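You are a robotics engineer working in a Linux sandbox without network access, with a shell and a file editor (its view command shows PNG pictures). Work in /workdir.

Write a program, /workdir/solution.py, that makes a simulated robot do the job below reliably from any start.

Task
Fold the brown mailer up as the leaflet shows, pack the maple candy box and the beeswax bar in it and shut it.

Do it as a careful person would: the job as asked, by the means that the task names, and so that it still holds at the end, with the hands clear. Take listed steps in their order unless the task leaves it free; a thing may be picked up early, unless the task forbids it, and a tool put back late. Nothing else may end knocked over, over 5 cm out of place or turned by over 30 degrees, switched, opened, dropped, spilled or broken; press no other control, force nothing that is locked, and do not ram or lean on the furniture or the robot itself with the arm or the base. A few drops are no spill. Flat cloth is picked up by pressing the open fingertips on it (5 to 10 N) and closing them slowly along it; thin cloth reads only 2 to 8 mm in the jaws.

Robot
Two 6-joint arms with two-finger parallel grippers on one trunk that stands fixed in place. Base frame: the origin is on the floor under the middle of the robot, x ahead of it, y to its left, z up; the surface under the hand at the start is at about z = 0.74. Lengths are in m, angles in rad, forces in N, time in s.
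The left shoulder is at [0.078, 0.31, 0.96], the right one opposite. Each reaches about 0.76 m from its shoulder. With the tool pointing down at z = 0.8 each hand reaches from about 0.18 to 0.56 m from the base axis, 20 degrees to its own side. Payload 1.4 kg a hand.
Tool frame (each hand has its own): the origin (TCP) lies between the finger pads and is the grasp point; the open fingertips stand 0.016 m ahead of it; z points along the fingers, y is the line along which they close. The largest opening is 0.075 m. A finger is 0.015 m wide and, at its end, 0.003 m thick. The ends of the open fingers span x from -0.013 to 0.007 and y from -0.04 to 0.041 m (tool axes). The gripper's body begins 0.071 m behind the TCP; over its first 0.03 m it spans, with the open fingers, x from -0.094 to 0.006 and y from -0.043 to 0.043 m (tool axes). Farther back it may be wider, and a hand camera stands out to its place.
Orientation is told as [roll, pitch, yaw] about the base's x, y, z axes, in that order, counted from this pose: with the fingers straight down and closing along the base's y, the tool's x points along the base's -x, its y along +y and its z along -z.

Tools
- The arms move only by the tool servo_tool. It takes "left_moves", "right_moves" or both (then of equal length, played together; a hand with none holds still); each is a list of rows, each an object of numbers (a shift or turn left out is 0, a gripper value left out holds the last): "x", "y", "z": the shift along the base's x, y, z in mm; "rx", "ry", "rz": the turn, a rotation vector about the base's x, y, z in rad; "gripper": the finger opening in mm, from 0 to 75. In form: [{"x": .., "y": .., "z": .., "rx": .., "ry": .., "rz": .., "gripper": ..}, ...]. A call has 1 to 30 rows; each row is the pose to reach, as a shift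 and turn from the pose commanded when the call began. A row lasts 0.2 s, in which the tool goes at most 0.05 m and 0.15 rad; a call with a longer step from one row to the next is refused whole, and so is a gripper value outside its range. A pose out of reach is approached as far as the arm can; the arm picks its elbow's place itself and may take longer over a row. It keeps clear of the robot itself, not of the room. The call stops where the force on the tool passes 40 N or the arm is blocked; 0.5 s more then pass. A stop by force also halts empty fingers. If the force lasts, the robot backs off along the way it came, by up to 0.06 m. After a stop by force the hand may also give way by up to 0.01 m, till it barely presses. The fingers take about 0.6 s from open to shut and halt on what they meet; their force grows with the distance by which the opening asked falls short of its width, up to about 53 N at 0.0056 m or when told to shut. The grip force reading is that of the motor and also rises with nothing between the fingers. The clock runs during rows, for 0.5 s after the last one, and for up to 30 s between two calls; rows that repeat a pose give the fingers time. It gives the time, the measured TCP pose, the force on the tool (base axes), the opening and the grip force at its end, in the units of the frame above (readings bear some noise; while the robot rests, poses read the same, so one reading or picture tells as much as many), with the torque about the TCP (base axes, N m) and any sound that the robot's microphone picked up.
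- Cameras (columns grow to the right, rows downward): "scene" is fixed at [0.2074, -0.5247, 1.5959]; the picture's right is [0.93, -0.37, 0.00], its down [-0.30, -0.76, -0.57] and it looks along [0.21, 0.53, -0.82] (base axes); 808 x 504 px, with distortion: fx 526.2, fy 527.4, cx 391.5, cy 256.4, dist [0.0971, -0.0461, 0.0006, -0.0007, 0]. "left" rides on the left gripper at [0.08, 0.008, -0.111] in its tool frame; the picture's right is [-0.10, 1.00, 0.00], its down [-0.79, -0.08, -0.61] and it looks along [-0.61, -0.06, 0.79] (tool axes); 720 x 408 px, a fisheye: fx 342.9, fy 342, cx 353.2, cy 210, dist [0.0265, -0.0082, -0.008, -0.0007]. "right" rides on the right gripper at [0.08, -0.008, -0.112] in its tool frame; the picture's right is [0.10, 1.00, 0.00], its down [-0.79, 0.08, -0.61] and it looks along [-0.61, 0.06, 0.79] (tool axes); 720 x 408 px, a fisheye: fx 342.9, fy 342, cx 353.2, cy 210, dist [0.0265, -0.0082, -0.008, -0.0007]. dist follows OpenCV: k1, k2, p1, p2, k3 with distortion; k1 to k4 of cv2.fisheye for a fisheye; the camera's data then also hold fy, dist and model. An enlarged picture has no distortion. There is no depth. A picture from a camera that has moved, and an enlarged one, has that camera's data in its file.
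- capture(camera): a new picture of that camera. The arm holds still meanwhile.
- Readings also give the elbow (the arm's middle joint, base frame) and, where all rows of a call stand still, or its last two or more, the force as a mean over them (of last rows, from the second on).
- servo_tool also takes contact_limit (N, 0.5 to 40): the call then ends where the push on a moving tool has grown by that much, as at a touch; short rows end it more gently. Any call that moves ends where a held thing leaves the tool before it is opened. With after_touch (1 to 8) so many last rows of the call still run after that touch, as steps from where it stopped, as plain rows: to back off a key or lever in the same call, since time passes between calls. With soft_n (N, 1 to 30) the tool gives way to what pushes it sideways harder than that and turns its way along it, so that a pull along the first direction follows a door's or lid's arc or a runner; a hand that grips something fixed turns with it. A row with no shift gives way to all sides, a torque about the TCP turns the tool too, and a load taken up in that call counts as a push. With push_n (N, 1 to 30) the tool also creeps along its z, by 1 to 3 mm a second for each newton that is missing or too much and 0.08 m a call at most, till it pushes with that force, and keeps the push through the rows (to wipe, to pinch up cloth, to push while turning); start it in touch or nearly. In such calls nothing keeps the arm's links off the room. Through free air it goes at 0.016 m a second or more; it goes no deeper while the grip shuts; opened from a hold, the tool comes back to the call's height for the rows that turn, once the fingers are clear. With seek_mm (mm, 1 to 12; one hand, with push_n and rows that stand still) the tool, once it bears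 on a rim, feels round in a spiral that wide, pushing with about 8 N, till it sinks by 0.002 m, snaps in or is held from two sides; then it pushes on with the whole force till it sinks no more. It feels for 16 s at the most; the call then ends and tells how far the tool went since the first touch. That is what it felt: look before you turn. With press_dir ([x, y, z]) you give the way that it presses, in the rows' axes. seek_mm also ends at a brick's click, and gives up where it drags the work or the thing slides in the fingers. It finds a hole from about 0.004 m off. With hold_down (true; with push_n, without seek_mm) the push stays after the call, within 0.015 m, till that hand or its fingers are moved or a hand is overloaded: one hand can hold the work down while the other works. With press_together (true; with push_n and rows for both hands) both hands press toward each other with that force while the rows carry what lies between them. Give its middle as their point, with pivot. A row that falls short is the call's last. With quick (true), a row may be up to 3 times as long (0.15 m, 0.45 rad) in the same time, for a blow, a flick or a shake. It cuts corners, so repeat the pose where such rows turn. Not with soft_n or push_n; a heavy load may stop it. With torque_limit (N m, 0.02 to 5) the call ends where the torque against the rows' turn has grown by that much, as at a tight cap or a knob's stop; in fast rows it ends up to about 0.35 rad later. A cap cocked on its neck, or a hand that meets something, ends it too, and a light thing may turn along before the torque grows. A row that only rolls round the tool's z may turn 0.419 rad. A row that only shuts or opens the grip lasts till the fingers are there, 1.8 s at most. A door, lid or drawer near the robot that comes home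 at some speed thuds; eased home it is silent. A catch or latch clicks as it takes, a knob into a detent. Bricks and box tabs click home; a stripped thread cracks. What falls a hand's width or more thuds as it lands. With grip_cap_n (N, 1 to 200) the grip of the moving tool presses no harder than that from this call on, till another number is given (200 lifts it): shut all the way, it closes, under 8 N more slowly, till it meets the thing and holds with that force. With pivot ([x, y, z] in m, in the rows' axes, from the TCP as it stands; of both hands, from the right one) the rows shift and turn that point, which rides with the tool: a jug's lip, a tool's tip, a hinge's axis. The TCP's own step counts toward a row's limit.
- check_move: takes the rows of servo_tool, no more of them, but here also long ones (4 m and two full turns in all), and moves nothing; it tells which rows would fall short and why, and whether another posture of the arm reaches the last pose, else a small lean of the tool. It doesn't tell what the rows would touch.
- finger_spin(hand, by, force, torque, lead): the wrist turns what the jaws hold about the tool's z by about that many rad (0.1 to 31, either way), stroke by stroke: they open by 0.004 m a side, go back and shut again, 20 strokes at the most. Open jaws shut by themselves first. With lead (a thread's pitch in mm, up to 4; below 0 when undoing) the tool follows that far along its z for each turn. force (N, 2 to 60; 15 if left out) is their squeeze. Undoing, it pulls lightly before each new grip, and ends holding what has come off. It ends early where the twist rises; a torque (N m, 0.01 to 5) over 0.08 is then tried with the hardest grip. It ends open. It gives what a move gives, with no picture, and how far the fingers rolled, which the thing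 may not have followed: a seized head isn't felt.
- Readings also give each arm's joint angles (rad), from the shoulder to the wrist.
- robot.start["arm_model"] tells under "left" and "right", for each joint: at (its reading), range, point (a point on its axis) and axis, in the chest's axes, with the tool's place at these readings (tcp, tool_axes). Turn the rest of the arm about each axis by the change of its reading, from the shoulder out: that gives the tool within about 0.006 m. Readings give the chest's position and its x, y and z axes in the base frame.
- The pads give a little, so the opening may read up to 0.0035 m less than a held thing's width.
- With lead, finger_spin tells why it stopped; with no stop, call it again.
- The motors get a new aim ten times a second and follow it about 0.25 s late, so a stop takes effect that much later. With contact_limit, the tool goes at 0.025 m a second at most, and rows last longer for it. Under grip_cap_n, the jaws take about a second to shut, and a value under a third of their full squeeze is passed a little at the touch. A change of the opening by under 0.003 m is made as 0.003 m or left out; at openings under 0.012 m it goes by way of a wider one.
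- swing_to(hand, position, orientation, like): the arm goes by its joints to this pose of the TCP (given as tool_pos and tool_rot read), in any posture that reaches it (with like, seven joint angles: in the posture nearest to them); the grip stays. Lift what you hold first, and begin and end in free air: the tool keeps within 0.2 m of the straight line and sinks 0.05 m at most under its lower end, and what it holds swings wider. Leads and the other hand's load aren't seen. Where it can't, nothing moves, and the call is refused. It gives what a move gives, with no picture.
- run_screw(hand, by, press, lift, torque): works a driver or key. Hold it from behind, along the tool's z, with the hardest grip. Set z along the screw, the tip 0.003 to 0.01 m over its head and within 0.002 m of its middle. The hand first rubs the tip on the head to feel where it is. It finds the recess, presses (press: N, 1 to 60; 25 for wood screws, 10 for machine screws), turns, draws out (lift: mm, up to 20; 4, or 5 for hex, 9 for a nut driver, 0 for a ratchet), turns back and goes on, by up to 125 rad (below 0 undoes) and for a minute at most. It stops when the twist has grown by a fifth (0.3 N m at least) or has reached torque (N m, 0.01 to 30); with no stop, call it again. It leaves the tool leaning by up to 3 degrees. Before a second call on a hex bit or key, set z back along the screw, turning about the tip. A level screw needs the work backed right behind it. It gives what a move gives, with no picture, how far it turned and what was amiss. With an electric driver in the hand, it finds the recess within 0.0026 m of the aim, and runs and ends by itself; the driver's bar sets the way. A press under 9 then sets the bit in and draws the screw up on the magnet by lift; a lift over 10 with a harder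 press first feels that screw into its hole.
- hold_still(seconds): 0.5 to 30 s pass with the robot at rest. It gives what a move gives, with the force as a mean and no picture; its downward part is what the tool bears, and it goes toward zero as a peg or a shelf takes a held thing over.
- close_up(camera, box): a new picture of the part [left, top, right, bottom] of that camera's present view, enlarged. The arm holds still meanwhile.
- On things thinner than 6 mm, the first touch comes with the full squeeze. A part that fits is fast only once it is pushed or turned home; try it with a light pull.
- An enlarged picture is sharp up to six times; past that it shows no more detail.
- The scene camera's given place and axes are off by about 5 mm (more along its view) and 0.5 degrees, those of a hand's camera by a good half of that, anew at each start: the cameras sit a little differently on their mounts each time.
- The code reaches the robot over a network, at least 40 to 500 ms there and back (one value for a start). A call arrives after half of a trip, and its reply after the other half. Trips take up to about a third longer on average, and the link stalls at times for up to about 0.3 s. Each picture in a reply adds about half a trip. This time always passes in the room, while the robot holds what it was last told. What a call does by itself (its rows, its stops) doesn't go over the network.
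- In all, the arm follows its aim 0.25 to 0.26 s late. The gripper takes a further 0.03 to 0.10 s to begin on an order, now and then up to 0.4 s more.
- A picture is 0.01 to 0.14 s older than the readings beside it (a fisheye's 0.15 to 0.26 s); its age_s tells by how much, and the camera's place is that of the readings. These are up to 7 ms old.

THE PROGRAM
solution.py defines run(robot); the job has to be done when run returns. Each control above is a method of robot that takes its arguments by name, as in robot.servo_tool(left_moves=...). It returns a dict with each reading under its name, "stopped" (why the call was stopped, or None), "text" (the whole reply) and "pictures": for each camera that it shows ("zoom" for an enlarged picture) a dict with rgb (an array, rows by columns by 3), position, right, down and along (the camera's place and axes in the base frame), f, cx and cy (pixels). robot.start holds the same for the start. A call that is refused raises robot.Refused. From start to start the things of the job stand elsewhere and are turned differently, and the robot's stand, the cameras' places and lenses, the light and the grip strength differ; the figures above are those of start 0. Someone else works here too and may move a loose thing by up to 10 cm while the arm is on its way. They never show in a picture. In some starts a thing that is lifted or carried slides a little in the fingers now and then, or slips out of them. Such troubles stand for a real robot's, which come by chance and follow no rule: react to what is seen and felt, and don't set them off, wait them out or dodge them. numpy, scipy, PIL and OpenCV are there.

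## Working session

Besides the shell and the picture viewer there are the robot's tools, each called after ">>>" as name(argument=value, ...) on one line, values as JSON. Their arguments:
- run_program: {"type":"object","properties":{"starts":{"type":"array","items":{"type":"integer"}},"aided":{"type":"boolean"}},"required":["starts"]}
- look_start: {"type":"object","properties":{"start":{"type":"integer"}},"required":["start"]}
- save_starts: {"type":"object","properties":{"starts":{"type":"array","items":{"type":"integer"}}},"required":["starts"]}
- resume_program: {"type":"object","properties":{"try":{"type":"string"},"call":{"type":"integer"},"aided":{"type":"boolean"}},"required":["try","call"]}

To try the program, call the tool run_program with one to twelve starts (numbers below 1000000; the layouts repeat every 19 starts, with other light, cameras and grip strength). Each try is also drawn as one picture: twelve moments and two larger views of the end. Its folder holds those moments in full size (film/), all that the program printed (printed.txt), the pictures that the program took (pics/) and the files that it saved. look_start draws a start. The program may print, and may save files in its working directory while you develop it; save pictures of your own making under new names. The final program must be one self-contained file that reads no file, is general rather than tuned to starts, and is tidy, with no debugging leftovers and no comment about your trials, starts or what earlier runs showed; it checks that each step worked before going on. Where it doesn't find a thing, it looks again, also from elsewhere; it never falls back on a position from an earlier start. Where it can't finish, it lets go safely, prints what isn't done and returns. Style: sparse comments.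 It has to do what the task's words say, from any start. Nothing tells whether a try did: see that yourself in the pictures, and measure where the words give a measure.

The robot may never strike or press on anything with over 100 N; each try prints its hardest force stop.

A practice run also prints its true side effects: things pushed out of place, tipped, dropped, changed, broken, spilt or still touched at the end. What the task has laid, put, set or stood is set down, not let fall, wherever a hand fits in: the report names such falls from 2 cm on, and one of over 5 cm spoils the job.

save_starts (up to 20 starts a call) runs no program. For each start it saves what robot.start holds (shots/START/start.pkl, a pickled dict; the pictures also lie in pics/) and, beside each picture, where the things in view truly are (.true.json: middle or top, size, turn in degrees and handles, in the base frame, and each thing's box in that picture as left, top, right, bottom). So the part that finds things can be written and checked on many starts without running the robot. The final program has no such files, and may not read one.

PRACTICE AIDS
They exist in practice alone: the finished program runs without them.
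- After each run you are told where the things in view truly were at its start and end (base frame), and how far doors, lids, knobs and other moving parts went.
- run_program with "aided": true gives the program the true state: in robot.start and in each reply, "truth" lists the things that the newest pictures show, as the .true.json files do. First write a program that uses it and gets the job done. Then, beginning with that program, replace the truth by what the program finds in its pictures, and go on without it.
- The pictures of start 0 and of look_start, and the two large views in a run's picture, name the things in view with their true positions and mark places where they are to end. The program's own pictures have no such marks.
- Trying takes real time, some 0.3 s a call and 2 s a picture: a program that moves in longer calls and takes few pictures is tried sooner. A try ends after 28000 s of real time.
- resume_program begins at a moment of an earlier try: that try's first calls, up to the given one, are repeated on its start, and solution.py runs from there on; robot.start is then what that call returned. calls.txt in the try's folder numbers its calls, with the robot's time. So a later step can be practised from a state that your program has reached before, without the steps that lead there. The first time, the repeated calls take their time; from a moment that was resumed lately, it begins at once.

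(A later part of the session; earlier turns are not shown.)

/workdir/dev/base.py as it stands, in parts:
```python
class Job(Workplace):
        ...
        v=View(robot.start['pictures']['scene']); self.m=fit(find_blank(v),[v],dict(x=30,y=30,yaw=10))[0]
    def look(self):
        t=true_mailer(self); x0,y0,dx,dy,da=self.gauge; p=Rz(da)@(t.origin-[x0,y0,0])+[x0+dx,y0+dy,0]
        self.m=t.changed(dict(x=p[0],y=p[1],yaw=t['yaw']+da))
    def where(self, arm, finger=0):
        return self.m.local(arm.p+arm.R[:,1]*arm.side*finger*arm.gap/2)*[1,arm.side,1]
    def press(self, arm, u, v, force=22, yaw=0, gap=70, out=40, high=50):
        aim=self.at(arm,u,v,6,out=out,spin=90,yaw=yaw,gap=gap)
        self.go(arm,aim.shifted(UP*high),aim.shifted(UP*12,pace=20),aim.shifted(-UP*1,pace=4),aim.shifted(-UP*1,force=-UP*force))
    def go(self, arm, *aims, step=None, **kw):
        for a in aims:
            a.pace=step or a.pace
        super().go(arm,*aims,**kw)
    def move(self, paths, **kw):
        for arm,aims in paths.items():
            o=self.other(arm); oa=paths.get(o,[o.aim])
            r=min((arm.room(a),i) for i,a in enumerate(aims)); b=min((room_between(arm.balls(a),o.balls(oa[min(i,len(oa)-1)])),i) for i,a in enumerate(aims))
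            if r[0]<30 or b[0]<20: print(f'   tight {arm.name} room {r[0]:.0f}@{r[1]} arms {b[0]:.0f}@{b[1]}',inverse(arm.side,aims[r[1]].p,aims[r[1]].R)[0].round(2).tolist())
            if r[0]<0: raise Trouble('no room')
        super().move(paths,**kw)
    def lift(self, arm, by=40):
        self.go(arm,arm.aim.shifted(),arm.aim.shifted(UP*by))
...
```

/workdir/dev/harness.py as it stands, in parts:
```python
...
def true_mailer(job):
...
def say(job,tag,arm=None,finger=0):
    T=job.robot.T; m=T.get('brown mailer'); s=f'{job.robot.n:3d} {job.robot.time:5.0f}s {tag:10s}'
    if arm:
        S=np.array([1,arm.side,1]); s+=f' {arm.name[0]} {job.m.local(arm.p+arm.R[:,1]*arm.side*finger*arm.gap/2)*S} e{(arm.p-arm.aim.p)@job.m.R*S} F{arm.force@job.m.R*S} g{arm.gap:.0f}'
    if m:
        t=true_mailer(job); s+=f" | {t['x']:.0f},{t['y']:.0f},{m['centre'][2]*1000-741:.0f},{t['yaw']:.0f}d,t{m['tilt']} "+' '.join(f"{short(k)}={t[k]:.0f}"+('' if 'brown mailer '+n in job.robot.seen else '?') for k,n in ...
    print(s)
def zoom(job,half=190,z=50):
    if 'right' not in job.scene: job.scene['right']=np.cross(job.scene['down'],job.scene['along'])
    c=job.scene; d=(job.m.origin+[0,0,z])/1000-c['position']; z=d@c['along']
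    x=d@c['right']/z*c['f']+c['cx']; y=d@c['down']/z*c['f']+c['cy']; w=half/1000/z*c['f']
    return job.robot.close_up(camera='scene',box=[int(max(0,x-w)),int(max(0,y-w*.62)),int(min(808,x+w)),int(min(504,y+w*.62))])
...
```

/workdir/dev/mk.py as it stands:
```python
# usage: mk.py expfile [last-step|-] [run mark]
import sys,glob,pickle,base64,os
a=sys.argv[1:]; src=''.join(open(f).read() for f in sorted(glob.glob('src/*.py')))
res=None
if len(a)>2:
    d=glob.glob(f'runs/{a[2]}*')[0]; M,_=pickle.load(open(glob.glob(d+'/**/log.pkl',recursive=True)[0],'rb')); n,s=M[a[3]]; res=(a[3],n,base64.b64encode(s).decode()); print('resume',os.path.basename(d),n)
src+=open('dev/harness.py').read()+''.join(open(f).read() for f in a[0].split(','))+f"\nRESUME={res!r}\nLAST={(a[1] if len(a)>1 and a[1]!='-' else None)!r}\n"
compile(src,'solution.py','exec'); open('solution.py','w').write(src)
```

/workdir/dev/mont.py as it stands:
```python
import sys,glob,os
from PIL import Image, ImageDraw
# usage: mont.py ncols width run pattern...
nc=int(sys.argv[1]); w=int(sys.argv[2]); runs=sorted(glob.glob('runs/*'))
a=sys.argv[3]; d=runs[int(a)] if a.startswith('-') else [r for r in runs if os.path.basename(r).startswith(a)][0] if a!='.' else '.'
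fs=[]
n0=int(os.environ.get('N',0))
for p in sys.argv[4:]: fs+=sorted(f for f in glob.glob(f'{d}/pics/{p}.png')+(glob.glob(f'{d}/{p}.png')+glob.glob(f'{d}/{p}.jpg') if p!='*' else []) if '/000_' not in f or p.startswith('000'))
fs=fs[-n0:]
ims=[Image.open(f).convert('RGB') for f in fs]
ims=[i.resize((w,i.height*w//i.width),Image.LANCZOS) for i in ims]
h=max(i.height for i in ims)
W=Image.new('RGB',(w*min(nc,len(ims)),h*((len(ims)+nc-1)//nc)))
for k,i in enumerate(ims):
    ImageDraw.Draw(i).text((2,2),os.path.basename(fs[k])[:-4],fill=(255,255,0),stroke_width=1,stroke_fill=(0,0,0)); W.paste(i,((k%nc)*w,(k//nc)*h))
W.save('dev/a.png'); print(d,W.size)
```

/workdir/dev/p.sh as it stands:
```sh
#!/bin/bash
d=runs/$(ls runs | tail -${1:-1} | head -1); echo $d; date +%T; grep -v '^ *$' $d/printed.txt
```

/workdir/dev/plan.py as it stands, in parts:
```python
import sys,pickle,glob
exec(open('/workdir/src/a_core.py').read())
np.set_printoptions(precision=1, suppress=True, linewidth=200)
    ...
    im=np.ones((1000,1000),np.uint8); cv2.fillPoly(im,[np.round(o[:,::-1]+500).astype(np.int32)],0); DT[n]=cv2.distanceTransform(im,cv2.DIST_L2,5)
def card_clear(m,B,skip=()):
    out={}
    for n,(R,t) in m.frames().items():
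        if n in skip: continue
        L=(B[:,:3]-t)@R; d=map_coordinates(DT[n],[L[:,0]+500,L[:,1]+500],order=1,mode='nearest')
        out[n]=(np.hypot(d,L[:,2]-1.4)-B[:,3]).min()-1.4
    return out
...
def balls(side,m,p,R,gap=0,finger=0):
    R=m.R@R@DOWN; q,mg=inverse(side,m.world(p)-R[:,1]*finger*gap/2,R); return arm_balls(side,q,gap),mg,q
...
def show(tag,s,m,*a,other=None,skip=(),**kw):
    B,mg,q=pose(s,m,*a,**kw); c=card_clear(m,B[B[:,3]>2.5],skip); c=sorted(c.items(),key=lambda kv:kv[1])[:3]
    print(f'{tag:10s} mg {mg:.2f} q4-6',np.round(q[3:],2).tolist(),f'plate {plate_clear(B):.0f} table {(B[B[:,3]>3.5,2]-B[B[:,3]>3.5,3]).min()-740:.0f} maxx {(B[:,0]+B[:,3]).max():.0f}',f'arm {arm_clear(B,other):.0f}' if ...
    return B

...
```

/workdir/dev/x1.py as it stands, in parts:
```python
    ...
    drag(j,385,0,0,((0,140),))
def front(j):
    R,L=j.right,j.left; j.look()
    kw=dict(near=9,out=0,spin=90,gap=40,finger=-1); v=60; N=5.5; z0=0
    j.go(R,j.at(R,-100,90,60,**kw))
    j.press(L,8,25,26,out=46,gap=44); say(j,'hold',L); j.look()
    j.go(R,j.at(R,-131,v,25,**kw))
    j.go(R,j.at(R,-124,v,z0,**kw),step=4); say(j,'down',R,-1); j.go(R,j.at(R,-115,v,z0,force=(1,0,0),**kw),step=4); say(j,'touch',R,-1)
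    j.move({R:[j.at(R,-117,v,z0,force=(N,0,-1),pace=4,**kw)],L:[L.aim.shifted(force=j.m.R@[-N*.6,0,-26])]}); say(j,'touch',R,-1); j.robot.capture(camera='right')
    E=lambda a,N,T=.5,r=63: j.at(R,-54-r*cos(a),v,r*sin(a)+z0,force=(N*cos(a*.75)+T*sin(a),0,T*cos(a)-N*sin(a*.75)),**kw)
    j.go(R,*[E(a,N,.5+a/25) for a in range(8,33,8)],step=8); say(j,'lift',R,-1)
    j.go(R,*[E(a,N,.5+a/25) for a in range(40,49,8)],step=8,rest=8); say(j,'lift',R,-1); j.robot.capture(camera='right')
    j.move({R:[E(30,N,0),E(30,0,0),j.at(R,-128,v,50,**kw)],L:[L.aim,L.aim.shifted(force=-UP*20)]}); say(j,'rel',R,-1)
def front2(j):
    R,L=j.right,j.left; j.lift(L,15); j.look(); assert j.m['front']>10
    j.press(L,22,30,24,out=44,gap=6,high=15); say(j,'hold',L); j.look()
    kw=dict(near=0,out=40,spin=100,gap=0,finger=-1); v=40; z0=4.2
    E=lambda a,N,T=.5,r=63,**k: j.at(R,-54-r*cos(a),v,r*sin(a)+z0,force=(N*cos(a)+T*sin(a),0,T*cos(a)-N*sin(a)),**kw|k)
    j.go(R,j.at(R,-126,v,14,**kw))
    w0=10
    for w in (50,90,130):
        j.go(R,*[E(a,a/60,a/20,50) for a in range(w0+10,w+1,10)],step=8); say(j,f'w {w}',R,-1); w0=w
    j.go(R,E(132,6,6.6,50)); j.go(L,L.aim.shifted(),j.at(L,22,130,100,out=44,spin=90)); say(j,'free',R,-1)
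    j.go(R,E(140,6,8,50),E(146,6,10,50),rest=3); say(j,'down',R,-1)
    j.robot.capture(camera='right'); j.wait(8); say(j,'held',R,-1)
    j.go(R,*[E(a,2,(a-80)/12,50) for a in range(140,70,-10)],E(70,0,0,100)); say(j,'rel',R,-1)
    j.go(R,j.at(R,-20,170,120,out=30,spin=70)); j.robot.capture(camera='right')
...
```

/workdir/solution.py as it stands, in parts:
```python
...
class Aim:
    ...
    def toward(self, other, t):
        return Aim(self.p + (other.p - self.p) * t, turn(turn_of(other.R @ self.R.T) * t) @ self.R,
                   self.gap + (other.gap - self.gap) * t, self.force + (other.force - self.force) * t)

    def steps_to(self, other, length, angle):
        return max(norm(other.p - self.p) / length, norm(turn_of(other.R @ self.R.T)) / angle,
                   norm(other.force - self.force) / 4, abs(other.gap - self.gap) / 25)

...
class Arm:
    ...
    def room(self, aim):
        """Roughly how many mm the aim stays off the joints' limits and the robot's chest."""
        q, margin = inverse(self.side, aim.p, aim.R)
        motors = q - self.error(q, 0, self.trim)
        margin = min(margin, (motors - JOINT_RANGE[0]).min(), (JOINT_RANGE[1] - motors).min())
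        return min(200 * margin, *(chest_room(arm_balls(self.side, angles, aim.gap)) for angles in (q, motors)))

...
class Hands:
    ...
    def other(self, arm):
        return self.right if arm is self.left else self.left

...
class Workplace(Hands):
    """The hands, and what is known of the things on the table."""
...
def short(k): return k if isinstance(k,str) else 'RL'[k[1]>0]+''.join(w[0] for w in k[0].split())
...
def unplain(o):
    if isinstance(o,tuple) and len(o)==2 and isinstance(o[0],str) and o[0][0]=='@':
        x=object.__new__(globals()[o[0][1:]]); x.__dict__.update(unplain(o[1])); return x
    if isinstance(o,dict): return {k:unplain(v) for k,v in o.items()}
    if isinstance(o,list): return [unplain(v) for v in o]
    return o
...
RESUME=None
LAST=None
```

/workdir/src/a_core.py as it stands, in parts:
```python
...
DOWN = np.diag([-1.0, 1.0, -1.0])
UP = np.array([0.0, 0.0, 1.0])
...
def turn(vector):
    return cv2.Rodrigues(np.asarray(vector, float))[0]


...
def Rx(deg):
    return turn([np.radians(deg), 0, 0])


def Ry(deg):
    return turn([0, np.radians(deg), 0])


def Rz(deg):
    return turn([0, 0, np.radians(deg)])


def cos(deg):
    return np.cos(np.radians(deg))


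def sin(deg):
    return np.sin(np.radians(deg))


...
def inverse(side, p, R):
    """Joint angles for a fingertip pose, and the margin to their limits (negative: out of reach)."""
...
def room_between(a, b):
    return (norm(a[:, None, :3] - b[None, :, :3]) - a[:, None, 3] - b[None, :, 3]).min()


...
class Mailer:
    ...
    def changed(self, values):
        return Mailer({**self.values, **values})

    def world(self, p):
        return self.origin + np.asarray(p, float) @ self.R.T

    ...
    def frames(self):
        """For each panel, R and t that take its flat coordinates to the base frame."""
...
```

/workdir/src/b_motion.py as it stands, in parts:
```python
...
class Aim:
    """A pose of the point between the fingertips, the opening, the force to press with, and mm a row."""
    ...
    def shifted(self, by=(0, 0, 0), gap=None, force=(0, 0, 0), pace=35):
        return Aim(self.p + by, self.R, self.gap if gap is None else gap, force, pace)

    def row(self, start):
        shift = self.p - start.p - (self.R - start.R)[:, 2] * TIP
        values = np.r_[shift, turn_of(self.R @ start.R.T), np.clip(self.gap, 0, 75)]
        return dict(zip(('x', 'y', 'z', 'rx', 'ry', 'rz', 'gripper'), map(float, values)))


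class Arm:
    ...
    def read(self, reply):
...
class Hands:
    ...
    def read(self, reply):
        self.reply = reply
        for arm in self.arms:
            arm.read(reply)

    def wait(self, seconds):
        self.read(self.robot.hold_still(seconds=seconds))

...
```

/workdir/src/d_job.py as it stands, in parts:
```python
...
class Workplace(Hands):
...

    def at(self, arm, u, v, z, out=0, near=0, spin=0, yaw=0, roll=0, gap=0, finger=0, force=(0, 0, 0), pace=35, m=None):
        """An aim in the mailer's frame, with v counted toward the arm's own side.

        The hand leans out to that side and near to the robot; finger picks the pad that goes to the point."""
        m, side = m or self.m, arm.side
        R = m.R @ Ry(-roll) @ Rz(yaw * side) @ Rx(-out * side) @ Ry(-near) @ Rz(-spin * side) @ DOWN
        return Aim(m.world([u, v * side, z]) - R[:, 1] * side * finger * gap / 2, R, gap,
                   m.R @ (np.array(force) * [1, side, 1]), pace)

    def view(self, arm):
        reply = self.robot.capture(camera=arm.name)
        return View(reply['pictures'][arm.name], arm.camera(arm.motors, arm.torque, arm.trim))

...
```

View /workdir/dev/a.png

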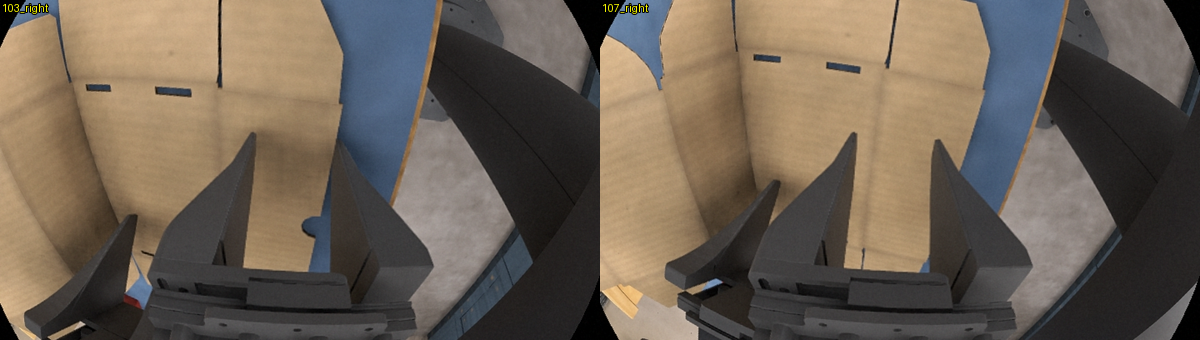

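```bash
cd /workdir && python3 - <<'E'
s=open('dev/x1.py').read()
a=s.index('def front(j)'); b=s.index('def front2(j)')
s=s[:a]+'''def front(j):
    R,L=j.right,j.left; j.look()
    kw=dict(near=10,out=0,spin=90,gap=40,finger=-1); v=70; N=8; z0=0
    j.go(R,j.at(R,-100,90,60,**kw))
    j.press(L,-5,72,26,out=45,gap=70,yaw=15); say(j,'hold',L); j.look()
    j.go(R,j.at(R,-131,v,25,**kw))
    j.go(R,j.at(R,-127,v,z0,force=(0,0,-1),**kw),j.at(R,-112,v,z0,force=(0,0,-1),**kw),step=4); say(j,'touch',R,-1)
    j.move({R:[j.at(R,-117,v,z0,force=(N,0,-1),pace=4,**kw)],L:[L.aim.shifted(force=j.m.R@[-N*.4,0,-26])]},rest=2); say(j,'touch',R,-1)
    E=lambda a,N,T=.5,r=63: j.at(R,-54-r*cos(a),v,r*sin(a)+z0,force=(N*cos(a*.75)+T*sin(a),0,T*cos(a)-N*sin(a*.75)),**kw)
    for a in range(8,57,8):
        j.go(R,E(a,N,.5+a/25),step=8); say(j,'lift',R,-1)
    j.move({R:[E(30,N,0),E(30,0,0),j.at(R,-128,v,50,**kw)],L:[L.aim,L.aim.shifted(force=-UP*20)]}); say(j,'rel',R,-1)
'''+s[b:]
s=s.replace("j.press(L,22,30,24,out=44,gap=6,high=15)","j.press(L,15,60,26,out=45,gap=30,high=15,yaw=10)").replace("gap=0,finger=-1); v=40","gap=0,finger=-1); v=30")
open('dev/x1.py','w').write(s)
E
python3 dev/mk.py dev/base.py,dev/x1.py - 038 place2
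```

```text
resume 038_start4 70
```

>>> resume_program(try="038_start4", call=70, aided=true)

```text
start 4: the program ran to its end; ended at 160 s after 14 calls; force stops 0; side effects: none; picture: runs/042_start4/film.png
truly, at the start (base frame, m): brown mailer middle [0.419, 0.02, 0.741], turned -72.0 degrees; maple candy box middle [0.542, 0.26, 0.749], turned -105.0 degrees; brown mailer inside top [0.423, 0.021, 0.743], turned -72.0 degrees; beeswax bar middle [0.485, -0.336, 0.748], turned 107.0 degrees; brown mailer right front ear middle [0.372, -0.109, 0.741], turned to -0.0 degrees (shut 90.0, open 0.0); brown mailer front wall middle [0.338, -0.006, 0.741], turned to 0.0 degrees (shut 90.0, open 0.0); brown mailer right outer wall middle [0.455, -0.094, 0.741], turned to -0.0 degrees (shut 90.0, open 0.0); brown mailer right wall top middle [0.466, -0.128, 0.741], turned to 0.0 degrees (shut 90.0, open 0.0); brown mailer right inner wall middle [0.476, -0.16, 0.741], turned to 0.0 degrees (shut 90.0, open 0.0); brown mailer left front ear middle [0.306, 0.098, 0.741], turned to -0.0 degrees (shut 90.0, open 0.0); brown mailer right back ear middle [0.532, -0.058, 0.741], turned to 0.0 degrees (shut 90.0, open 0.0); brown mailer back wall middle [0.5, 0.046, 0.741], turned to -0.0 degrees (shut 90.0, open 0.0); brown mailer left outer wall middle [0.382, 0.134, 0.741], turned to -0.0 degrees (shut 90.0, open 0.0); brown mailer left inner wall middle [0.361, 0.2, 0.741], turned to 0.0 degrees (shut 90.0, open 0.0); brown mailer left wall top middle [0.372, 0.167, 0.741], turned to 0.0 degrees (shut 90.0, open 0.0); brown mailer right lid wing middle [0.611, -0.024, 0.741], turned to 0.0 degrees (shut 90.0, open 0.0)
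truly, at the end (base frame, m): brown mailer middle [0.393, 0.005, 0.741], turned -93.0 degrees; maple candy box middle [0.542, 0.26, 0.749], turned -105.0 degrees; brown mailer inside top [0.397, 0.005, 0.743], turned -93.0 degrees; beeswax bar middle [0.485, -0.336, 0.748], turned 107.0 degrees; brown mailer left outer wall middle [0.401, 0.125, 0.742], turned to 0.2 degrees (shut 90.0, open 0.0); brown mailer left back ear middle [0.465, 0.11, 0.77], turned to -7.4 degrees (shut 90.0, open 0.0); brown mailer left wall top middle [0.403, 0.16, 0.742], turned to 0.2 degrees (shut 90.0, open 0.0); brown mailer right front ear middle [0.303, -0.098, 0.742], turned to 0.7 degrees (shut 90.0, open 0.0); brown mailer left front ear middle [0.316, 0.119, 0.742], turned to 0.3 degrees (shut 90.0, open 0.0); brown mailer front wall middle [0.308, 0.011, 0.742], turned to 0.1 degrees (shut 90.0, open 0.0); brown mailer back wall middle [0.455, 0.002, 0.772], turned to 75.0 degrees (shut 90.0, open 0.0); brown mailer left inner wall middle [0.405, 0.194, 0.742], turned to 0.0 degrees (shut 90.0, open 0.0); brown mailer left lid wing middle [0.505, 0.099, 0.842], turned to 0.1 degrees (shut 90.0, open 0.0); brown mailer right outer wall middle [0.386, -0.114, 0.742], turned to 0.0 degrees (shut 90.0, open 0.0); brown mailer lid middle [0.498, -0.001, 0.841], turned to -26.9 degrees (shut 90.0, open 0.0); brown mailer right wall top middle [0.384, -0.149, 0.742], turned to -0.0 degrees (shut 90.0, open 0.0)
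truly, parts that move: brown mailer right front ear turns from 90 (shut) to 0 (open) degrees: -0 at the start, -0 to 0.7 on the way, 0.7 at the end; brown mailer front wall turns from 90 (shut) to 0 (open) degrees: 0 at the start, 0 to 11.1 on the way, 0.1 at the end; brown mailer right outer wall turns from 90 (shut) to 0 (open) degrees: -0 at the start, -0 to -0 on the way, 0 at the end; brown mailer right wall top turns from 90 (shut) to 0 (open) degrees: 0 at the start, 0 to 0 on the way, -0 at the end; brown mailer right inner wall turns from 90 (shut) to 0 (open) degrees: 0 at the start, 0 to 0 on the way, 0 at the end; brown mailer left front ear turns from 90 (shut) to 0 (open) degrees: -0 at the start, -0 to 0.3 on the way, 0.3 at the end; brown mailer right back ear turns from 90 (shut) to 0 (open) degrees: 0 at the start, -7.4 to 0 on the way, -7.4 at the end; brown mailer back wall turns from 90 (shut) to 0 (open) degrees: -0 at the start, -0 to 75 on the way, 75 at the end
```

```bash
cd /workdir && dev/p.sh
```

```text
runs/042_start4
10:45:23
 72   144s hold       l [-12.5  72.5   1.2] e[-7.5  0.5 -3.8] F[ 0.7  1.  30.4] g70 | 393,6,0,-4d,t0 back=75 lid=-27? Lbe=-7 Rbe=-7? Rw=-2?
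 74   148s touch      r [-120.5   73.1   -0.8] e[-8.4  3.  -1.5] F[-1.7  1.5  0.5] g40 | 393,6,0,-4d,t0 back=75 lid=-27? Lbe=-7 Rbe=-7? Rw=-2?
 75   149s touch      r [-115.2   72.2   -0.6] e[ 2.2  2.1 -0.7] F[-4.6 -0.8 -0.9] g41 | 393,6,0,-4d,t0 back=75 lid=-27? Lbe=-7 Rbe=-7? Rw=-2?
 76   150s lift       r [-114.9   72.4    5.3] e[ 1.8  2.4 -3.5] F[-6.   0.9 -1.9] g41 | 393,6,1,-4d,t0 front=6 back=75 lid=-27? Lbe=-7 Rbe=-7? Rw=-2?
 77   151s lift       r [-113.8   72.7   11.5] e[ 1.1  2.5 -5.9] F[-7.1  0.7 -3. ] g41 | 393,6,1,-3d,t0 front=11 back=75 lid=-27? Lbe=-7 Rbe=-7? Rw=-2?
 78   152s lift       r [-69.7  55.2  39. ] e[ 41.1 -14.3  16.2] F[ 0.4  1.  -0.5] g40 | 393,6,0,-3d,t0 back=75 lid=-27? Lbe=-7 Rbe=-7 Rw=-2?
 79   153s lift       r [-67.1  55.4  40.1] e[ 39.5 -14.3   9.6] F[-0.8 -0.  -1.6] g40 | 393,6,0,-3d,t0 back=75 lid=-27? Lbe=-7 Rbe=-7 Rw=-2?
 80   154s lift       r [-59.7  55.   46.7] e[ 41.8 -14.6   9.3] F[-0.3 -0.2 -1.9] g40 | 393,6,0,-3d,t0 back=75 lid=-27? Lbe=-7 Rbe=-7 Rw=-2?
 81   155s lift       r [-52.2  54.6  53.8] e[ 43.1 -15.   10.1] F[-0.5 -0.8 -0.1] g40 | 393,6,0,-3d,t0 back=75 lid=-27? Lbe=-7 Rbe=-7 Rw=-2?
 82   156s lift       r [-46.5  57.7  56.7] e[ 41.9 -11.9   7.6] F[-0.5  0.2 -0.7] g40 | 393,6,0,-3d,t0 back=75 lid=-27? Lbe=-7 Rbe=-7 Rw=-2?
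 83   158s rel        r [-125.6   70.    49.2] e[ 2.2 -0.3 -0.2] F[-0.9 -1.3 -0.2] g40 | 393,6,0,-3d,t0 back=75 lid=-27 Lbe=-7 Rbe=-7? Rw=-2?
 83   158s MARK front | 393,6,0,-3d,t0 back=75 lid=-27 Lbe=-7 Rbe=-7? Rw=-2?
Traceback (most recent call last):
  File "solution.py", line 602, in run
    f(job); mark(job,f.__name__)
    ~^^^^^
  File "solution.py", line 707, in front2
    R,L=j.right,j.left; j.lift(L,15); j.look(); assert j.m['front']>10
                                                       ^^^^^^^^^^^^^^^
AssertionError
 84   160s failed     | 393,5,0,-3d,t0 back=75 lid=-27 Lbe=-7 Rbe=-7? Rw=-2?
real 31
```

```bash
cd /workdir && cat > dev/y2.py <<'E'
def front(j):
    R,L=j.right,j.left; j.look(); v=70
    j.go(R,j.at(R,-100,90,60,near=10,spin=90,gap=40,finger=-1))
    j.press(L,-5,72,26,out=45,gap=70,yaw=15); j.look()
    for near,out in ((10,0),(17,0),(24,0),(17,4),(17,-4),(4,0)):
        kw=dict(near=near,out=out,spin=90,gap=40,finger=-1); N=10
        E=lambda a,N,T=.5,r=63: j.at(R,-54-r*cos(a),v,r*sin(a),force=(N*cos(a*.75)+T*sin(a),0,T*cos(a)-N*sin(a*.75)),pace=8,**kw)
        j.go(R,j.at(R,-129,v,20,**kw),j.at(R,-127,v,0,force=(0,0,-1),pace=4,**kw),j.at(R,-112,v,0,force=(0,0,-1),pace=4,**kw),j.at(R,-117,v,0,force=(N,0,-1),pace=4,**kw),rest=1)
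        s=f'near {near} out {out} {j.where(R,-1)} z{(R.R[:,2]@j.m.R*57)[:2]}'
        for N in (10,8,6,4,3,2):
            j.go(R,E(15,N,1)); a=true_mailer(j)['front']; s+=f' N{N}:{a:.1f}/{j.where(R,-1)[2]-63*sin(a):.1f}'
            if a<2: break
        j.go(R,E(15,0,0),j.at(R,-129,v,20,**kw)); print(s); j.look()
        if j.m['front']>2: print('set',j.m['front']); break
STEPS=[cal,place,wing,lid_up,place2,front]
E
python3 dev/mk.py dev/base.py,dev/x1.py,dev/y2.py - 038 place2
```

```text
resume 038_start4 70
```

>>> resume_program(try="038_start4", call=70, aided=true)

```text
start 4: the program ran to its end; ended at 184 s after 22 calls; force stops 0; side effects: gift box is still touched; picture: runs/043_start4/film.png
truly, at the start (base frame, m): brown mailer middle [0.419, 0.02, 0.741], turned -72.0 degrees; maple candy box middle [0.542, 0.26, 0.749], turned -105.0 degrees; brown mailer inside top [0.423, 0.021, 0.743], turned -72.0 degrees; beeswax bar middle [0.485, -0.336, 0.748], turned 107.0 degrees; brown mailer right front ear middle [0.372, -0.109, 0.741], turned to -0.0 degrees (shut 90.0, open 0.0); brown mailer front wall middle [0.338, -0.006, 0.741], turned to 0.0 degrees (shut 90.0, open 0.0); brown mailer right outer wall middle [0.455, -0.094, 0.741], turned to -0.0 degrees (shut 90.0, open 0.0); brown mailer right wall top middle [0.466, -0.128, 0.741], turned to 0.0 degrees (shut 90.0, open 0.0); brown mailer right inner wall middle [0.476, -0.16, 0.741], turned to 0.0 degrees (shut 90.0, open 0.0); brown mailer left front ear middle [0.306, 0.098, 0.741], turned to -0.0 degrees (shut 90.0, open 0.0); brown mailer right back ear middle [0.532, -0.058, 0.741], turned to 0.0 degrees (shut 90.0, open 0.0); brown mailer back wall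 middle [0.5, 0.046, 0.741], turned to -0.0 degrees (shut 90.0, open 0.0); brown mailer left outer wall middle [0.382, 0.134, 0.741], turned to -0.0 degrees (shut 90.0, open 0.0); brown mailer left inner wall middle [0.361, 0.2, 0.741], turned to 0.0 degrees (shut 90.0, open 0.0); brown mailer left wall top middle [0.372, 0.167, 0.741], turned to 0.0 degrees (shut 90.0, open 0.0); brown mailer right lid wing middle [0.611, -0.024, 0.741], turned to 0.0 degrees (shut 90.0, open 0.0)
truly, at the end (base frame, m): brown mailer middle [0.41, 0.011, 0.741], turned -84.0 degrees; maple candy box middle [0.542, 0.26, 0.749], turned -105.0 degrees; brown mailer inside top [0.414, 0.012, 0.743], turned -84.0 degrees; beeswax bar middle [0.485, -0.336, 0.748], turned 107.0 degrees; brown mailer left outer wall middle [0.397, 0.131, 0.742], turned to 0.0 degrees (shut 90.0, open 0.0); brown mailer right front ear middle [0.338, -0.106, 0.742], turned to 0.7 degrees (shut 90.0, open 0.0); brown mailer left wall top middle [0.393, 0.165, 0.742], turned to 0.2 degrees (shut 90.0, open 0.0); brown mailer left front ear middle [0.314, 0.11, 0.742], turned to 0.3 degrees (shut 90.0, open 0.0); brown mailer front wall middle [0.325, 0.002, 0.742], turned to 0.1 degrees (shut 90.0, open 0.0); brown mailer left back ear middle [0.462, 0.126, 0.77], turned to -7.4 degrees (shut 90.0, open 0.0); brown mailer left inner wall middle [0.389, 0.199, 0.742], turned to 0.0 degrees (shut 90.0, open 0.0); brown mailer back wall middle [0.472, 0.018, 0.772], turned to 74.8 degrees (shut 90.0, open 0.0); brown mailer right outer wall middle [0.423, -0.108, 0.742], turned to -0.0 degrees (shut 90.0, open 0.0); brown mailer left lid wing middle [0.504, 0.123, 0.841], turned to 0.1 degrees (shut 90.0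, open 0.0); brown mailer right wall top middle [0.427, -0.143, 0.742], turned to 0.0 degrees (shut 90.0, open 0.0); brown mailer lid middle [0.515, 0.023, 0.841], turned to -26.9 degrees (shut 90.0, open 0.0)
truly, parts that move: brown mailer right front ear turns from 90 (shut) to 0 (open) degrees: -0 at the start, -0 to 0.7 on the way, 0.7 at the end; brown mailer front wall turns from 90 (shut) to 0 (open) degrees: 0 at the start, 0 to 10.6 on the way, 0.1 at the end; brown mailer right outer wall turns from 90 (shut) to 0 (open) degrees: -0 at the start, -0 to -0 on the way, -0 at the end; brown mailer right wall top turns from 90 (shut) to 0 (open) degrees: 0 at the start, 0 to 0 on the way, 0 at the end; brown mailer right inner wall turns from 90 (shut) to 0 (open) degrees: 0 at the start, 0 to 0 on the way, 0 at the end; brown mailer left front ear turns from 90 (shut) to 0 (open) degrees: -0 at the start, -0 to 0.3 on the way, 0.3 at the end; brown mailer right back ear turns from 90 (shut) to 0 (open) degrees: 0 at the start, -7.4 to 0 on the way, -7.4 at the end; brown mailer back wall turns from 90 (shut) to 0 (open) degrees: -0 at the start, -0 to 75 on the way, 74.8 at the end
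```

```bash
cd /workdir && dev/p.sh | grep -v tight
```

```text
runs/043_start4
10:49:04
near 10 out 0 [-112.9   75.1   -0.4] z[10.6 -0.8] N10:10.1/-0.6 N8:10.6/-0.4 N6:0.0/26.7
near 17 out 0 [-113.6   73.4    0.2] z[17.  -0.5] N10:0.0/34.4
near 24 out 0 [-83.5  62.   14.1] z[30.7  1.4] N10:0.0/36.3
near 17 out 4 [-75.3  57.5  15.8] z[26.2  5.3] N10:0.0/35.7
near 17 out -4 [-80.1  58.1   8.4] z[24.8 -2.1] N10:0.0/29.4
near 4 out 0 [-107.2   69.    -0.3] z[6. 0.] N10:0.1/26.2
 92   184s MARK front | 410,11,0,6d,t0 back=75 lid=-27 Lbe=-7 Rbe=-7? Rw=-2?
real 66
```

```bash
cd /workdir && python3 - <<'E'
s=open('src/d_job.py').read()
a=s.index("    def at(self"); b=s.index("    def view(self")
s=s[:a]+'''    def at(self, arm, u, v, z, out=0, near=0, spin=0, yaw=0, roll=0, gap=0, finger=0, force=(0, 0, 0), pace=35,
           m=None, panel='base'):
        """An aim in the mailer's frame, or riding on one of its panels, with v counted toward the arm's own side.

        The hand leans out to that side and near to the robot; finger picks the pad that goes to the point."""
        (axes, origin), side = (m or self.m).frames()[panel], arm.side
        R = axes @ Ry(-roll) @ Rz(yaw * side) @ Rx(-out * side) @ Ry(-near) @ Rz(-spin * side) @ DOWN
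        return Aim(origin + axes @ [u, v * side, z] - R[:, 1] * side * finger * gap / 2, R, gap,
                   axes @ (np.array(force) * [1, side, 1]), pace)

'''+s[b:]
open('src/d_job.py','w').write(s)
s=open('src/b_motion.py').read()
s=s.replace('''    def row(self, start):''','''    def turned(self, pivot, R):
        return Aim(pivot + R @ (self.p - pivot), R @ self.R, self.gap, R @ self.force, self.pace)

    def row(self, start):''')
open('src/b_motion.py','w').write(s)
s=open('dev/x1.py').read()
s=s[:s.index('def front(j)')]
open('dev/x1.py','w').write(s)
open('dev/y2.py','w').write('''
def front(j):
    R,L=j.right,j.left; j.look(); w0,l0=j.m['back'],j.m['lid']
    def W(b,gap=0,d=30,**kw):
        m=j.m.changed({'back':w0-b*.15,'lid':l0-b*.35,('wing',-1):0})
        return j.at(R,178,77+d,1.4,out=90,near=-20,gap=gap,m=m,panel=('wing',-1),**kw).turned(j.m.world([-54,0,1.4]),turn(-j.m.R[:,1]*np.radians(b)))
    j.go(R,W(0,60,80))
    j.press(L,-78,30,15,out=48,gap=20,yaw=22); say(j,'hold',L); j.look()
    j.go(R,W(0,60),W(0),rest=3); say(j,'pinch',R)
    j.go(R,*[W(b,pace=15) for b in range(10,66,5)],rest=10); say(j,'up',R); zoom(j)
    j.go(R,*[W(b,pace=15) for b in range(60,-1,-10)],W(0,60),W(0,60,80)); say(j,'down',R)
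    j.lift(L,60); say(j,'off',L)
def front2(j):
    R,L=j.right,j.left; j.look(); w0=j.m['front']; assert w0>10
    kw=dict(near=0,out=35,spin=90,gap=0); v=45
    def E(a,r=50,F=0,k=1,rest=w0,**o):
        T=k*np.radians(290*min(a/2,max(0,a-rest)))/r; N=.4*T
        return j.at(R,-54-r*cos(a)-4*sin(a),v,1.4+r*sin(a)-2*cos(a),force=(0,0,-F) if F else (N*cos(a)+T*sin(a),0,T*cos(a)-N*sin(a)),pace=8,roll=np.interp(a,[30,90,140],[25,20,0]),**kw|o)
    j.go(R,j.at(R,-125,v+40,110,**kw))
    j.press(L,20,60,26,out=35,gap=10,yaw=10,high=80); say(j,'hold',L); j.look()
    j.go(R,j.at(R,-125,v,50,**kw),j.at(R,-115,v,12,roll=20,**kw)); say(j,'low',R)
    for a0,a1 in ((20,60),(70,100),(110,130)):
        j.go(R,*[E(a) for a in range(a0,a1+1,10)]); say(j,f'w {a1}',R)
    for F in (10,14,18,22,26):
        j.go(R,E(150,F=F),rest=2); say(j,f'F {F}',R); j.look()
        if j.m['front']>147: break
    j.wait(8); say(j,'held',R); zoom(j)
    j.go(R,*[E(a,rest=88) for a in range(140,60,-10)],E(70,100,k=0)); say(j,'rel',R)
    j.go(R,j.at(R,-20,170,120,out=30,spin=70)); j.robot.capture(camera='right')
STEPS=[cal,place,wing,lid_up,place2,front,front2]
''')
E
python3 dev/mk.py dev/base.py,dev/x1.py,dev/y2.py - 038 place2
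```

```text
resume 038_start4 70
```

>>> resume_program(try="038_start4", call=70, aided=true)

```text
start 4: the program ran to its end; ended at 136 s after 0 calls; force stops 0; side effects: none; picture: runs/044_start4/film.png
truly, at the start (base frame, m): brown mailer middle [0.419, 0.02, 0.741], turned -72.0 degrees; maple candy box middle [0.542, 0.26, 0.749], turned -105.0 degrees; brown mailer inside top [0.423, 0.021, 0.743], turned -72.0 degrees; beeswax bar middle [0.485, -0.336, 0.748], turned 107.0 degrees; brown mailer right front ear middle [0.372, -0.109, 0.741], turned to -0.0 degrees (shut 90.0, open 0.0); brown mailer front wall middle [0.338, -0.006, 0.741], turned to 0.0 degrees (shut 90.0, open 0.0); brown mailer right outer wall middle [0.455, -0.094, 0.741], turned to -0.0 degrees (shut 90.0, open 0.0); brown mailer right wall top middle [0.466, -0.128, 0.741], turned to 0.0 degrees (shut 90.0, open 0.0); brown mailer right inner wall middle [0.476, -0.16, 0.741], turned to 0.0 degrees (shut 90.0, open 0.0); brown mailer left front ear middle [0.306, 0.098, 0.741], turned to -0.0 degrees (shut 90.0, open 0.0); brown mailer right back ear middle [0.532, -0.058, 0.741], turned to 0.0 degrees (shut 90.0, open 0.0); brown mailer back wall middle [0.5, 0.046, 0.741], turned to -0.0 degrees (shut 90.0, open 0.0); brown mailer left outer wall middle [0.382, 0.134, 0.741], turned to -0.0 degrees (shut 90.0, open 0.0); brown mailer left inner wall middle [0.361, 0.2, 0.741], turned to 0.0 degrees (shut 90.0, open 0.0); brown mailer left wall top middle [0.372, 0.167, 0.741], turned to 0.0 degrees (shut 90.0, open 0.0); brown mailer right lid wing middle [0.611, -0.024, 0.741], turned to 0.0 degrees (shut 90.0, open 0.0)
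truly, at the end (base frame, m): brown mailer middle [0.392, 0.007, 0.742], turned -94.0 degrees; maple candy box middle [0.542, 0.26, 0.749], turned -105.0 degrees; brown mailer inside top [0.396, 0.007, 0.743], turned -94.0 degrees; beeswax bar middle [0.485, -0.336, 0.748], turned 107.0 degrees; brown mailer right back ear middle [0.45, -0.106, 0.77], turned to -7.4 degrees (shut 90.0, open 0.0); brown mailer left wall top middle [0.402, 0.161, 0.742], turned to 0.2 degrees (shut 90.0, open 0.0); brown mailer left outer wall middle [0.4, 0.127, 0.742], turned to 0.0 degrees (shut 90.0, open 0.0); brown mailer right wall top middle [0.383, -0.148, 0.741], turned to 0.0 degrees (shut 90.0, open 0.0); brown mailer right outer wall middle [0.385, -0.113, 0.741], turned to -0.0 degrees (shut 90.0, open 0.0); brown mailer left inner wall middle [0.404, 0.196, 0.742], turned to 0.0 degrees (shut 90.0, open 0.0); brown mailer right inner wall middle [0.38, -0.182, 0.742], turned to 0.0 degrees (shut 90.0, open 0.0); brown mailer left back ear middle [0.464, 0.111, 0.77], turned to -7.4 degrees (shut 90.0, open 0.0); brown mailer right lid wing middle [0.492, -0.1, 0.841], turned to -1.6 degrees (shut 90.0, open 0.0); brown mailer left front ear middle [0.315, 0.121, 0.742], turned to 0.3 degrees (shut 90.0, open 0.0); brown mailer left lid wing middle [0.504, 0.1, 0.842], turned to 0.1 degrees (shut 90.0, open 0.0); brown mailer right front ear middle [0.301, -0.096, 0.742], turned to 0.7 degrees (shut 90.0, open 0.0)
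truly, parts that move: brown mailer right front ear turns from 90 (shut) to 0 (open) degrees: -0 at the start, -0 to 0.7 on the way, 0.7 at the end; brown mailer front wall turns from 90 (shut) to 0 (open) degrees: 0 at the start, 0 to 0 on the way, 0 at the end; brown mailer right outer wall turns from 90 (shut) to 0 (open) degrees: -0 at the start, -0 to -0 on the way, -0 at the end; brown mailer right wall top turns from 90 (shut) to 0 (open) degrees: 0 at the start, 0 to 0 on the way, 0 at the end; brown mailer right inner wall turns from 90 (shut) to 0 (open) degrees: 0 at the start, 0 to 0 on the way, 0 at the end; brown mailer left front ear turns from 90 (shut) to 0 (open) degrees: -0 at the start, -0 to 0.3 on the way, 0.3 at the end; brown mailer right back ear turns from 90 (shut) to 0 (open) degrees: 0 at the start, -7.4 to 0 on the way, -7.4 at the end; brown mailer back wall turns from 90 (shut) to 0 (open) degrees: -0 at the start, -0 to -0 on the way, -0 at the end
```

```bash
cd /workdir && dev/p.sh; ls runs/044*/pics | tail -5;  N=4 python3 dev/mont.py 2 600 -1 '*zoom'
```

```text
runs/044_start4
10:50:21
   tight right room -89@0 arms 299@0 [-0.05, 1.47, 0.36, 1.54, 0.33, -1.51]
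Traceback (most recent call last):
  File "solution.py", line 606, in run
    f(job); mark(job,f.__name__)
    ~^^^^^
  File "solution.py", line 704, in front
    j.go(R,W(0,60,80))
    ~~~~^^^^^^^^^^^^^^
  File "solution.py", line 629, in go
    super().go(arm,*aims,**kw)
    ~~~~~~~~~~^^^^^^^^^^^^^^^^
  File "solution.py", line 312, in go
    self.move({arm: aims}, **options)
    ~~~~~~~~~^^^^^^^^^^^^^^^^^^^^^^^^
  File "solution.py", line 635, in move
    if r[0]<0: raise Trouble('no room')
               ^^^^^^^^^^^^^^^^^^^^^^^^
<run_path>.Trouble: no room
 70   136s failed     | 392,7,1,-4d,t0 back=75? lid=-27? Lbe=-7 Rbe=-7 Rw=-2
real 0ls: cannot access 'runs/044*/pics': No such file or directory
Traceback (most recent call last):
  File "/workdir/dev/mont.py", line 12, in <module>
    h=max(i.height for i in ims)
ValueError: max() iterable argument is empty
```

```bash
cd /workdir && cat > dev/dry.py <<'E'
# dry run of solution.py (dev build): kinematic room, arm-arm room and card room
import sys
exec(open('/workdir/solution.py').read())
_p=open('/workdir/dev/plan.py').read().replace("exec(open('/workdir/src/a_core.py').read())",''); _g=dict(globals()); exec(_p,_g)
ACC={}; IMS=[]; DRAW=sys.argv[1:]
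_at=Workplace.at
def at(self,*a,**k):
    x=_at(self,*a,**k); x.m=k.get('m'); return x
Workplace.at=at
def move(self,paths,**kw):
    for i in range(max(map(len,paths.values()))):
        goals={a:p[min(i,len(p)-1)] for a,p in paths.items()}
        n=int(max(a.aim.steps_to(g,25,.2) for a,g in goals.items()))+1
        for t in np.arange(1,n+1)/n:
            cur={a:a.aim.toward(goals[a],t) if a in goals else a.aim for a in self.arms}
            for a,g in goals.items():
                c=cur[a]; q,mg=inverse(a.side,c.p,c.R); B=_g['dense'](a.side,q,c.gap,0,20); m=getattr(g,'m',None) or self.m; self.shown=m
                d={'room':a.room(c)-30,'sing':(min(q[4],np.pi-q[4])-.35)*100,'arms':room_between(a.balls(c),self.other(a).balls(cur[self.other(a)]))-25,'table':(B[:,2]-B[:,3]).min()-740}
                d|={short(k):v for k,v in _g['card_clear'](m,B[:-34]).items()}|{'body/'+short(k):v-5 for k,v in _g['card_clear'](m,a.balls(c)[40:]).items()}
                for k,v in d.items():
                    k=a.name[0]+':'+k
                    if v<ACC.get(k,(1e9,))[0]: ACC[k]=(v,i)
        for a,g in goals.items(): a.aim=g; a.p,a.R,a.gap=g.p,g.R,g.gap
Job.move=move; Job.wait=lambda s,t:None
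def look(self,expect={}): self.m=self.m.changed(expect)
Job.look=look
def say(j,tag,arm=None,finger=0):
    bad=[f'{k} {v:.0f}@{i}' for k,(v,i) in sorted(ACC.items(),key=lambda kv:kv[1]) if v<1]
    if bad: print(f'{tag:10s}',', '.join(bad[:6]),inverse(arm.side,arm.aim.p,arm.aim.R)[0].round(2).tolist() if arm and any('room' in b or 'sing' in b for b in bad) else '')
    ACC.clear()
    if tag in DRAW: IMS.extend(_g['view'](getattr(j,'shown',j.m),[a.balls(a.aim) for a in j.arms],az,el,(400,330),.7) for az,el in ((180,10),(270,5),(180,89)))
zoom=lambda *a,**k:None
class Stub:
    n=0; time=0; T={}
    def __getattr__(s,k): return lambda **kw:{}
d,T=pickle.loads(base64.b64decode(RESUME[2])); job=object.__new__(Job); job.__dict__.update(unplain(d)); job.robot=Stub(); job.robot.T=job.robot.seen=T; job.left,job.right=job.arms
job.true_look(); DRY=True
names=[f.__name__ for f in STEPS]
for f in STEPS[names.index(RESUME[0])+1:names.index(LAST)+1 if LAST else None]:
    print('--',f.__name__); f(job); say(job,'end')
if IMS: _g['sheet'](IMS)
E
python3 - <<'E'
s=open('/workdir/dev/base.py').read()
s=s.replace("    def look(self):\n","    def look(self,expect=None): self.true_look()\n    def true_look(self):\n")
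s="DRY=False\n"+s
open('/workdir/dev/base.py','w').write(s)
s=open('/workdir/dev/y2.py').read()
s=s.replace("('wing',-1):0})","('wing',-1):40})").replace("j.look(); w0=j.m['front']","j.look({'front':33}); w0=j.m['front']").replace("pace=8,roll=","pace=8,m=j.m.changed({'front':a}),roll=")
open('/workdir/dev/y2.py','w').write(s)
E
python3 dev/mk.py dev/base.py,dev/x1.py,dev/y2.py - 038 place2; python3 dev/dry.py
```

```text
resume 038_start4 70
-- front
-- front2
low        r:room -25@1 [0.94, 0.35, 2.65, -0.55, 1.51, -0.64]
w 60       r:room -26@0, r:front -0@4 [0.85, 0.25, 2.58, -0.39, 1.48, -0.73]
w 100      r:front -0@0 
rel        r:front -0@7 
```

```bash
cd /workdir && sed -i 's/\[30,90,140\],\[25,20,0\]/[30,90,140],[3,15,0]/; s/j.at(R,-115,v,12,roll=20/j.at(R,-117,v,14,roll=0/' dev/y2.py && python3 dev/mk.py dev/base.py,dev/x1.py,dev/y2.py - 038 place2; python3 dev/dry.py
```

```text
resume 038_start4 70
-- front
-- front2
low        r:front -1@1, r:room -1@0 [0.76, 0.37, 2.44, -0.15, 1.18, -0.63]
w 60       r:front 0@3 
w 100      r:front -0@1 
rel        r:front -0@6 
```

>>> resume_program(try="038_start4", call=70, aided=true)

```text
start 4: the program ran to its end; ended at 160 s after 7 calls; force stops 0; side effects: none; picture: runs/045_start4/film.png
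truly, at the start (base frame, m): brown mailer middle [0.419, 0.02, 0.741], turned -72.0 degrees; maple candy box middle [0.542, 0.26, 0.749], turned -105.0 degrees; brown mailer inside top [0.423, 0.021, 0.743], turned -72.0 degrees; beeswax bar middle [0.485, -0.336, 0.748], turned 107.0 degrees; brown mailer right front ear middle [0.372, -0.109, 0.741], turned to -0.0 degrees (shut 90.0, open 0.0); brown mailer front wall middle [0.338, -0.006, 0.741], turned to 0.0 degrees (shut 90.0, open 0.0); brown mailer right outer wall middle [0.455, -0.094, 0.741], turned to -0.0 degrees (shut 90.0, open 0.0); brown mailer right wall top middle [0.466, -0.128, 0.741], turned to 0.0 degrees (shut 90.0, open 0.0); brown mailer right inner wall middle [0.476, -0.16, 0.741], turned to 0.0 degrees (shut 90.0, open 0.0); brown mailer left front ear middle [0.306, 0.098, 0.741], turned to -0.0 degrees (shut 90.0, open 0.0); brown mailer right back ear middle [0.532, -0.058, 0.741], turned to 0.0 degrees (shut 90.0, open 0.0); brown mailer back wall middle [0.5, 0.046, 0.741], turned to -0.0 degrees (shut 90.0, open 0.0); brown mailer left outer wall middle [0.382, 0.134, 0.741], turned to -0.0 degrees (shut 90.0, open 0.0); brown mailer left inner wall middle [0.361, 0.2, 0.741], turned to 0.0 degrees (shut 90.0, open 0.0); brown mailer left wall top middle [0.372, 0.167, 0.741], turned to 0.0 degrees (shut 90.0, open 0.0); brown mailer right lid wing middle [0.611, -0.024, 0.741], turned to 0.0 degrees (shut 90.0, open 0.0)
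truly, at the end (base frame, m): brown mailer middle [0.392, 0.007, 0.742], turned -94.0 degrees; maple candy box middle [0.542, 0.26, 0.749], turned -105.0 degrees; brown mailer inside top [0.396, 0.007, 0.743], turned -94.0 degrees; beeswax bar middle [0.485, -0.336, 0.748], turned 107.0 degrees; brown mailer right lid wing middle [0.497, -0.1, 0.838], turned to -2.4 degrees (shut 90.0, open 0.0); brown mailer front wall middle [0.307, 0.012, 0.742], turned to -0.0 degrees (shut 90.0, open 0.0); brown mailer left front ear middle [0.315, 0.121, 0.742], turned to 0.3 degrees (shut 90.0, open 0.0); brown mailer right back ear middle [0.452, -0.106, 0.769], turned to -7.4 degrees (shut 90.0, open 0.0); brown mailer left outer wall middle [0.4, 0.127, 0.742], turned to -0.0 degrees (shut 90.0, open 0.0); brown mailer back wall middle [0.456, 0.003, 0.772], turned to 71.9 degrees (shut 90.0, open 0.0); brown mailer left wall top middle [0.402, 0.161, 0.742], turned to 0.2 degrees (shut 90.0, open 0.0); brown mailer right front ear middle [0.301, -0.096, 0.742], turned to 0.7 degrees (shut 90.0, open 0.0); brown mailer right wall top middle [0.383, -0.148, 0.742], turned to 0.0 degrees (shut 90.0, open 0.0); brown mailer left back ear middle [0.465, 0.111, 0.769], turned to -7.4 degrees (shut 90.0, open 0.0); brown mailer right inner wall middle [0.38, -0.182, 0.742], turned to 0.0 degrees (shut 90.0, open 0.0); brown mailer lid middle [0.503, 0.0, 0.838], turned to -27.0 degrees (shut 90.0, open 0.0)
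truly, parts that move: brown mailer right front ear turns from 90 (shut) to 0 (open) degrees: -0 at the start, -0 to 0.7 on the way, 0.7 at the end; brown mailer front wall turns from 90 (shut) to 0 (open) degrees: 0 at the start, 0 to 0 on the way, -0 at the end; brown mailer right outer wall turns from 90 (shut) to 0 (open) degrees: -0 at the start, -0 to -0 on the way, -0 at the end; brown mailer right wall top turns from 90 (shut) to 0 (open) degrees: 0 at the start, 0 to 0 on the way, 0 at the end; brown mailer right inner wall turns from 90 (shut) to 0 (open) degrees: 0 at the start, 0 to 0 on the way, 0 at the end; brown mailer left front ear turns from 90 (shut) to 0 (open) degrees: -0 at the start, -0 to 0.3 on the way, 0.3 at the end; brown mailer right back ear turns from 90 (shut) to 0 (open) degrees: 0 at the start, -7.4 to 0 on the way, -7.4 at the end; brown mailer back wall turns from 90 (shut) to 0 (open) degrees: -0 at the start, -0 to 75 on the way, 71.9 at the end
```

```bash
cd /workdir && dev/p.sh;  N=4 python3 dev/mont.py 2 600 -1 '*zoom*'
```

```text
runs/045_start4
10:52:00
 72   144s hold       l [-78.9  26.3   6.4] e[-0.9 -3.7  1.4] F[ 0.9 -0.  17.5] g21 | 392,7,1,-4d,t0 back=75 lid=-27 Lbe=-7 Rbe=-7 Rw=-2
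 73   147s pinch      r [ 95.3 100.4 117.8] e[-1.6  0.4 -2.7] F[-2.4  0.7  0. ] g0 | 392,7,1,-4d,t0 back=72 lid=-27 Lbe=-7? Rbe=-7 Rw=-2
 74   153s up         r [-55.9 102.4 213. ] e[2.1 2.4 2.3] F[1.4 0.7 0.3] g0 | 392,7,1,-4d,t0 back=72 lid=-27 Lbe=-7 Rbe=-7 Rw=-2?
 76   158s down       r [ 78.4 144.4 145.5] e[5.3 6.1 3.5] F[ 1.8 -0.2  0.5] g60 | 392,7,1,-4d,t0 back=72 lid=-27 Lbe=-7 Rbe=-7 Rw=-2
 77   160s off        l [-70.9  21.4  75.5] e[ 7.1 -8.6 10.5] F[ 1.  -0.3 -0.6] g21 | 392,7,1,-4d,t0 back=72 lid=-27 Lbe=-7 Rbe=-7 Rw=-2
 77   160s MARK front | 392,7,1,-4d,t0 back=72 lid=-27 Lbe=-7 Rbe=-7 Rw=-2
Traceback (most recent call last):
  File "solution.py", line 606, in run
    f(job); mark(job,f.__name__)
    ~^^^^^
  File "solution.py", line 713, in front2
    R,L=j.right,j.left; j.look({'front':33}); w0=j.m['front']; assert w0>10
                                                                      ^^^^^
AssertionError
 77   160s failed     | 392,7,1,-4d,t0 back=72 lid=-27 Lbe=-7 Rbe=-7 Rw=-2
real 37
runs/045_start4 (600, 376)
```

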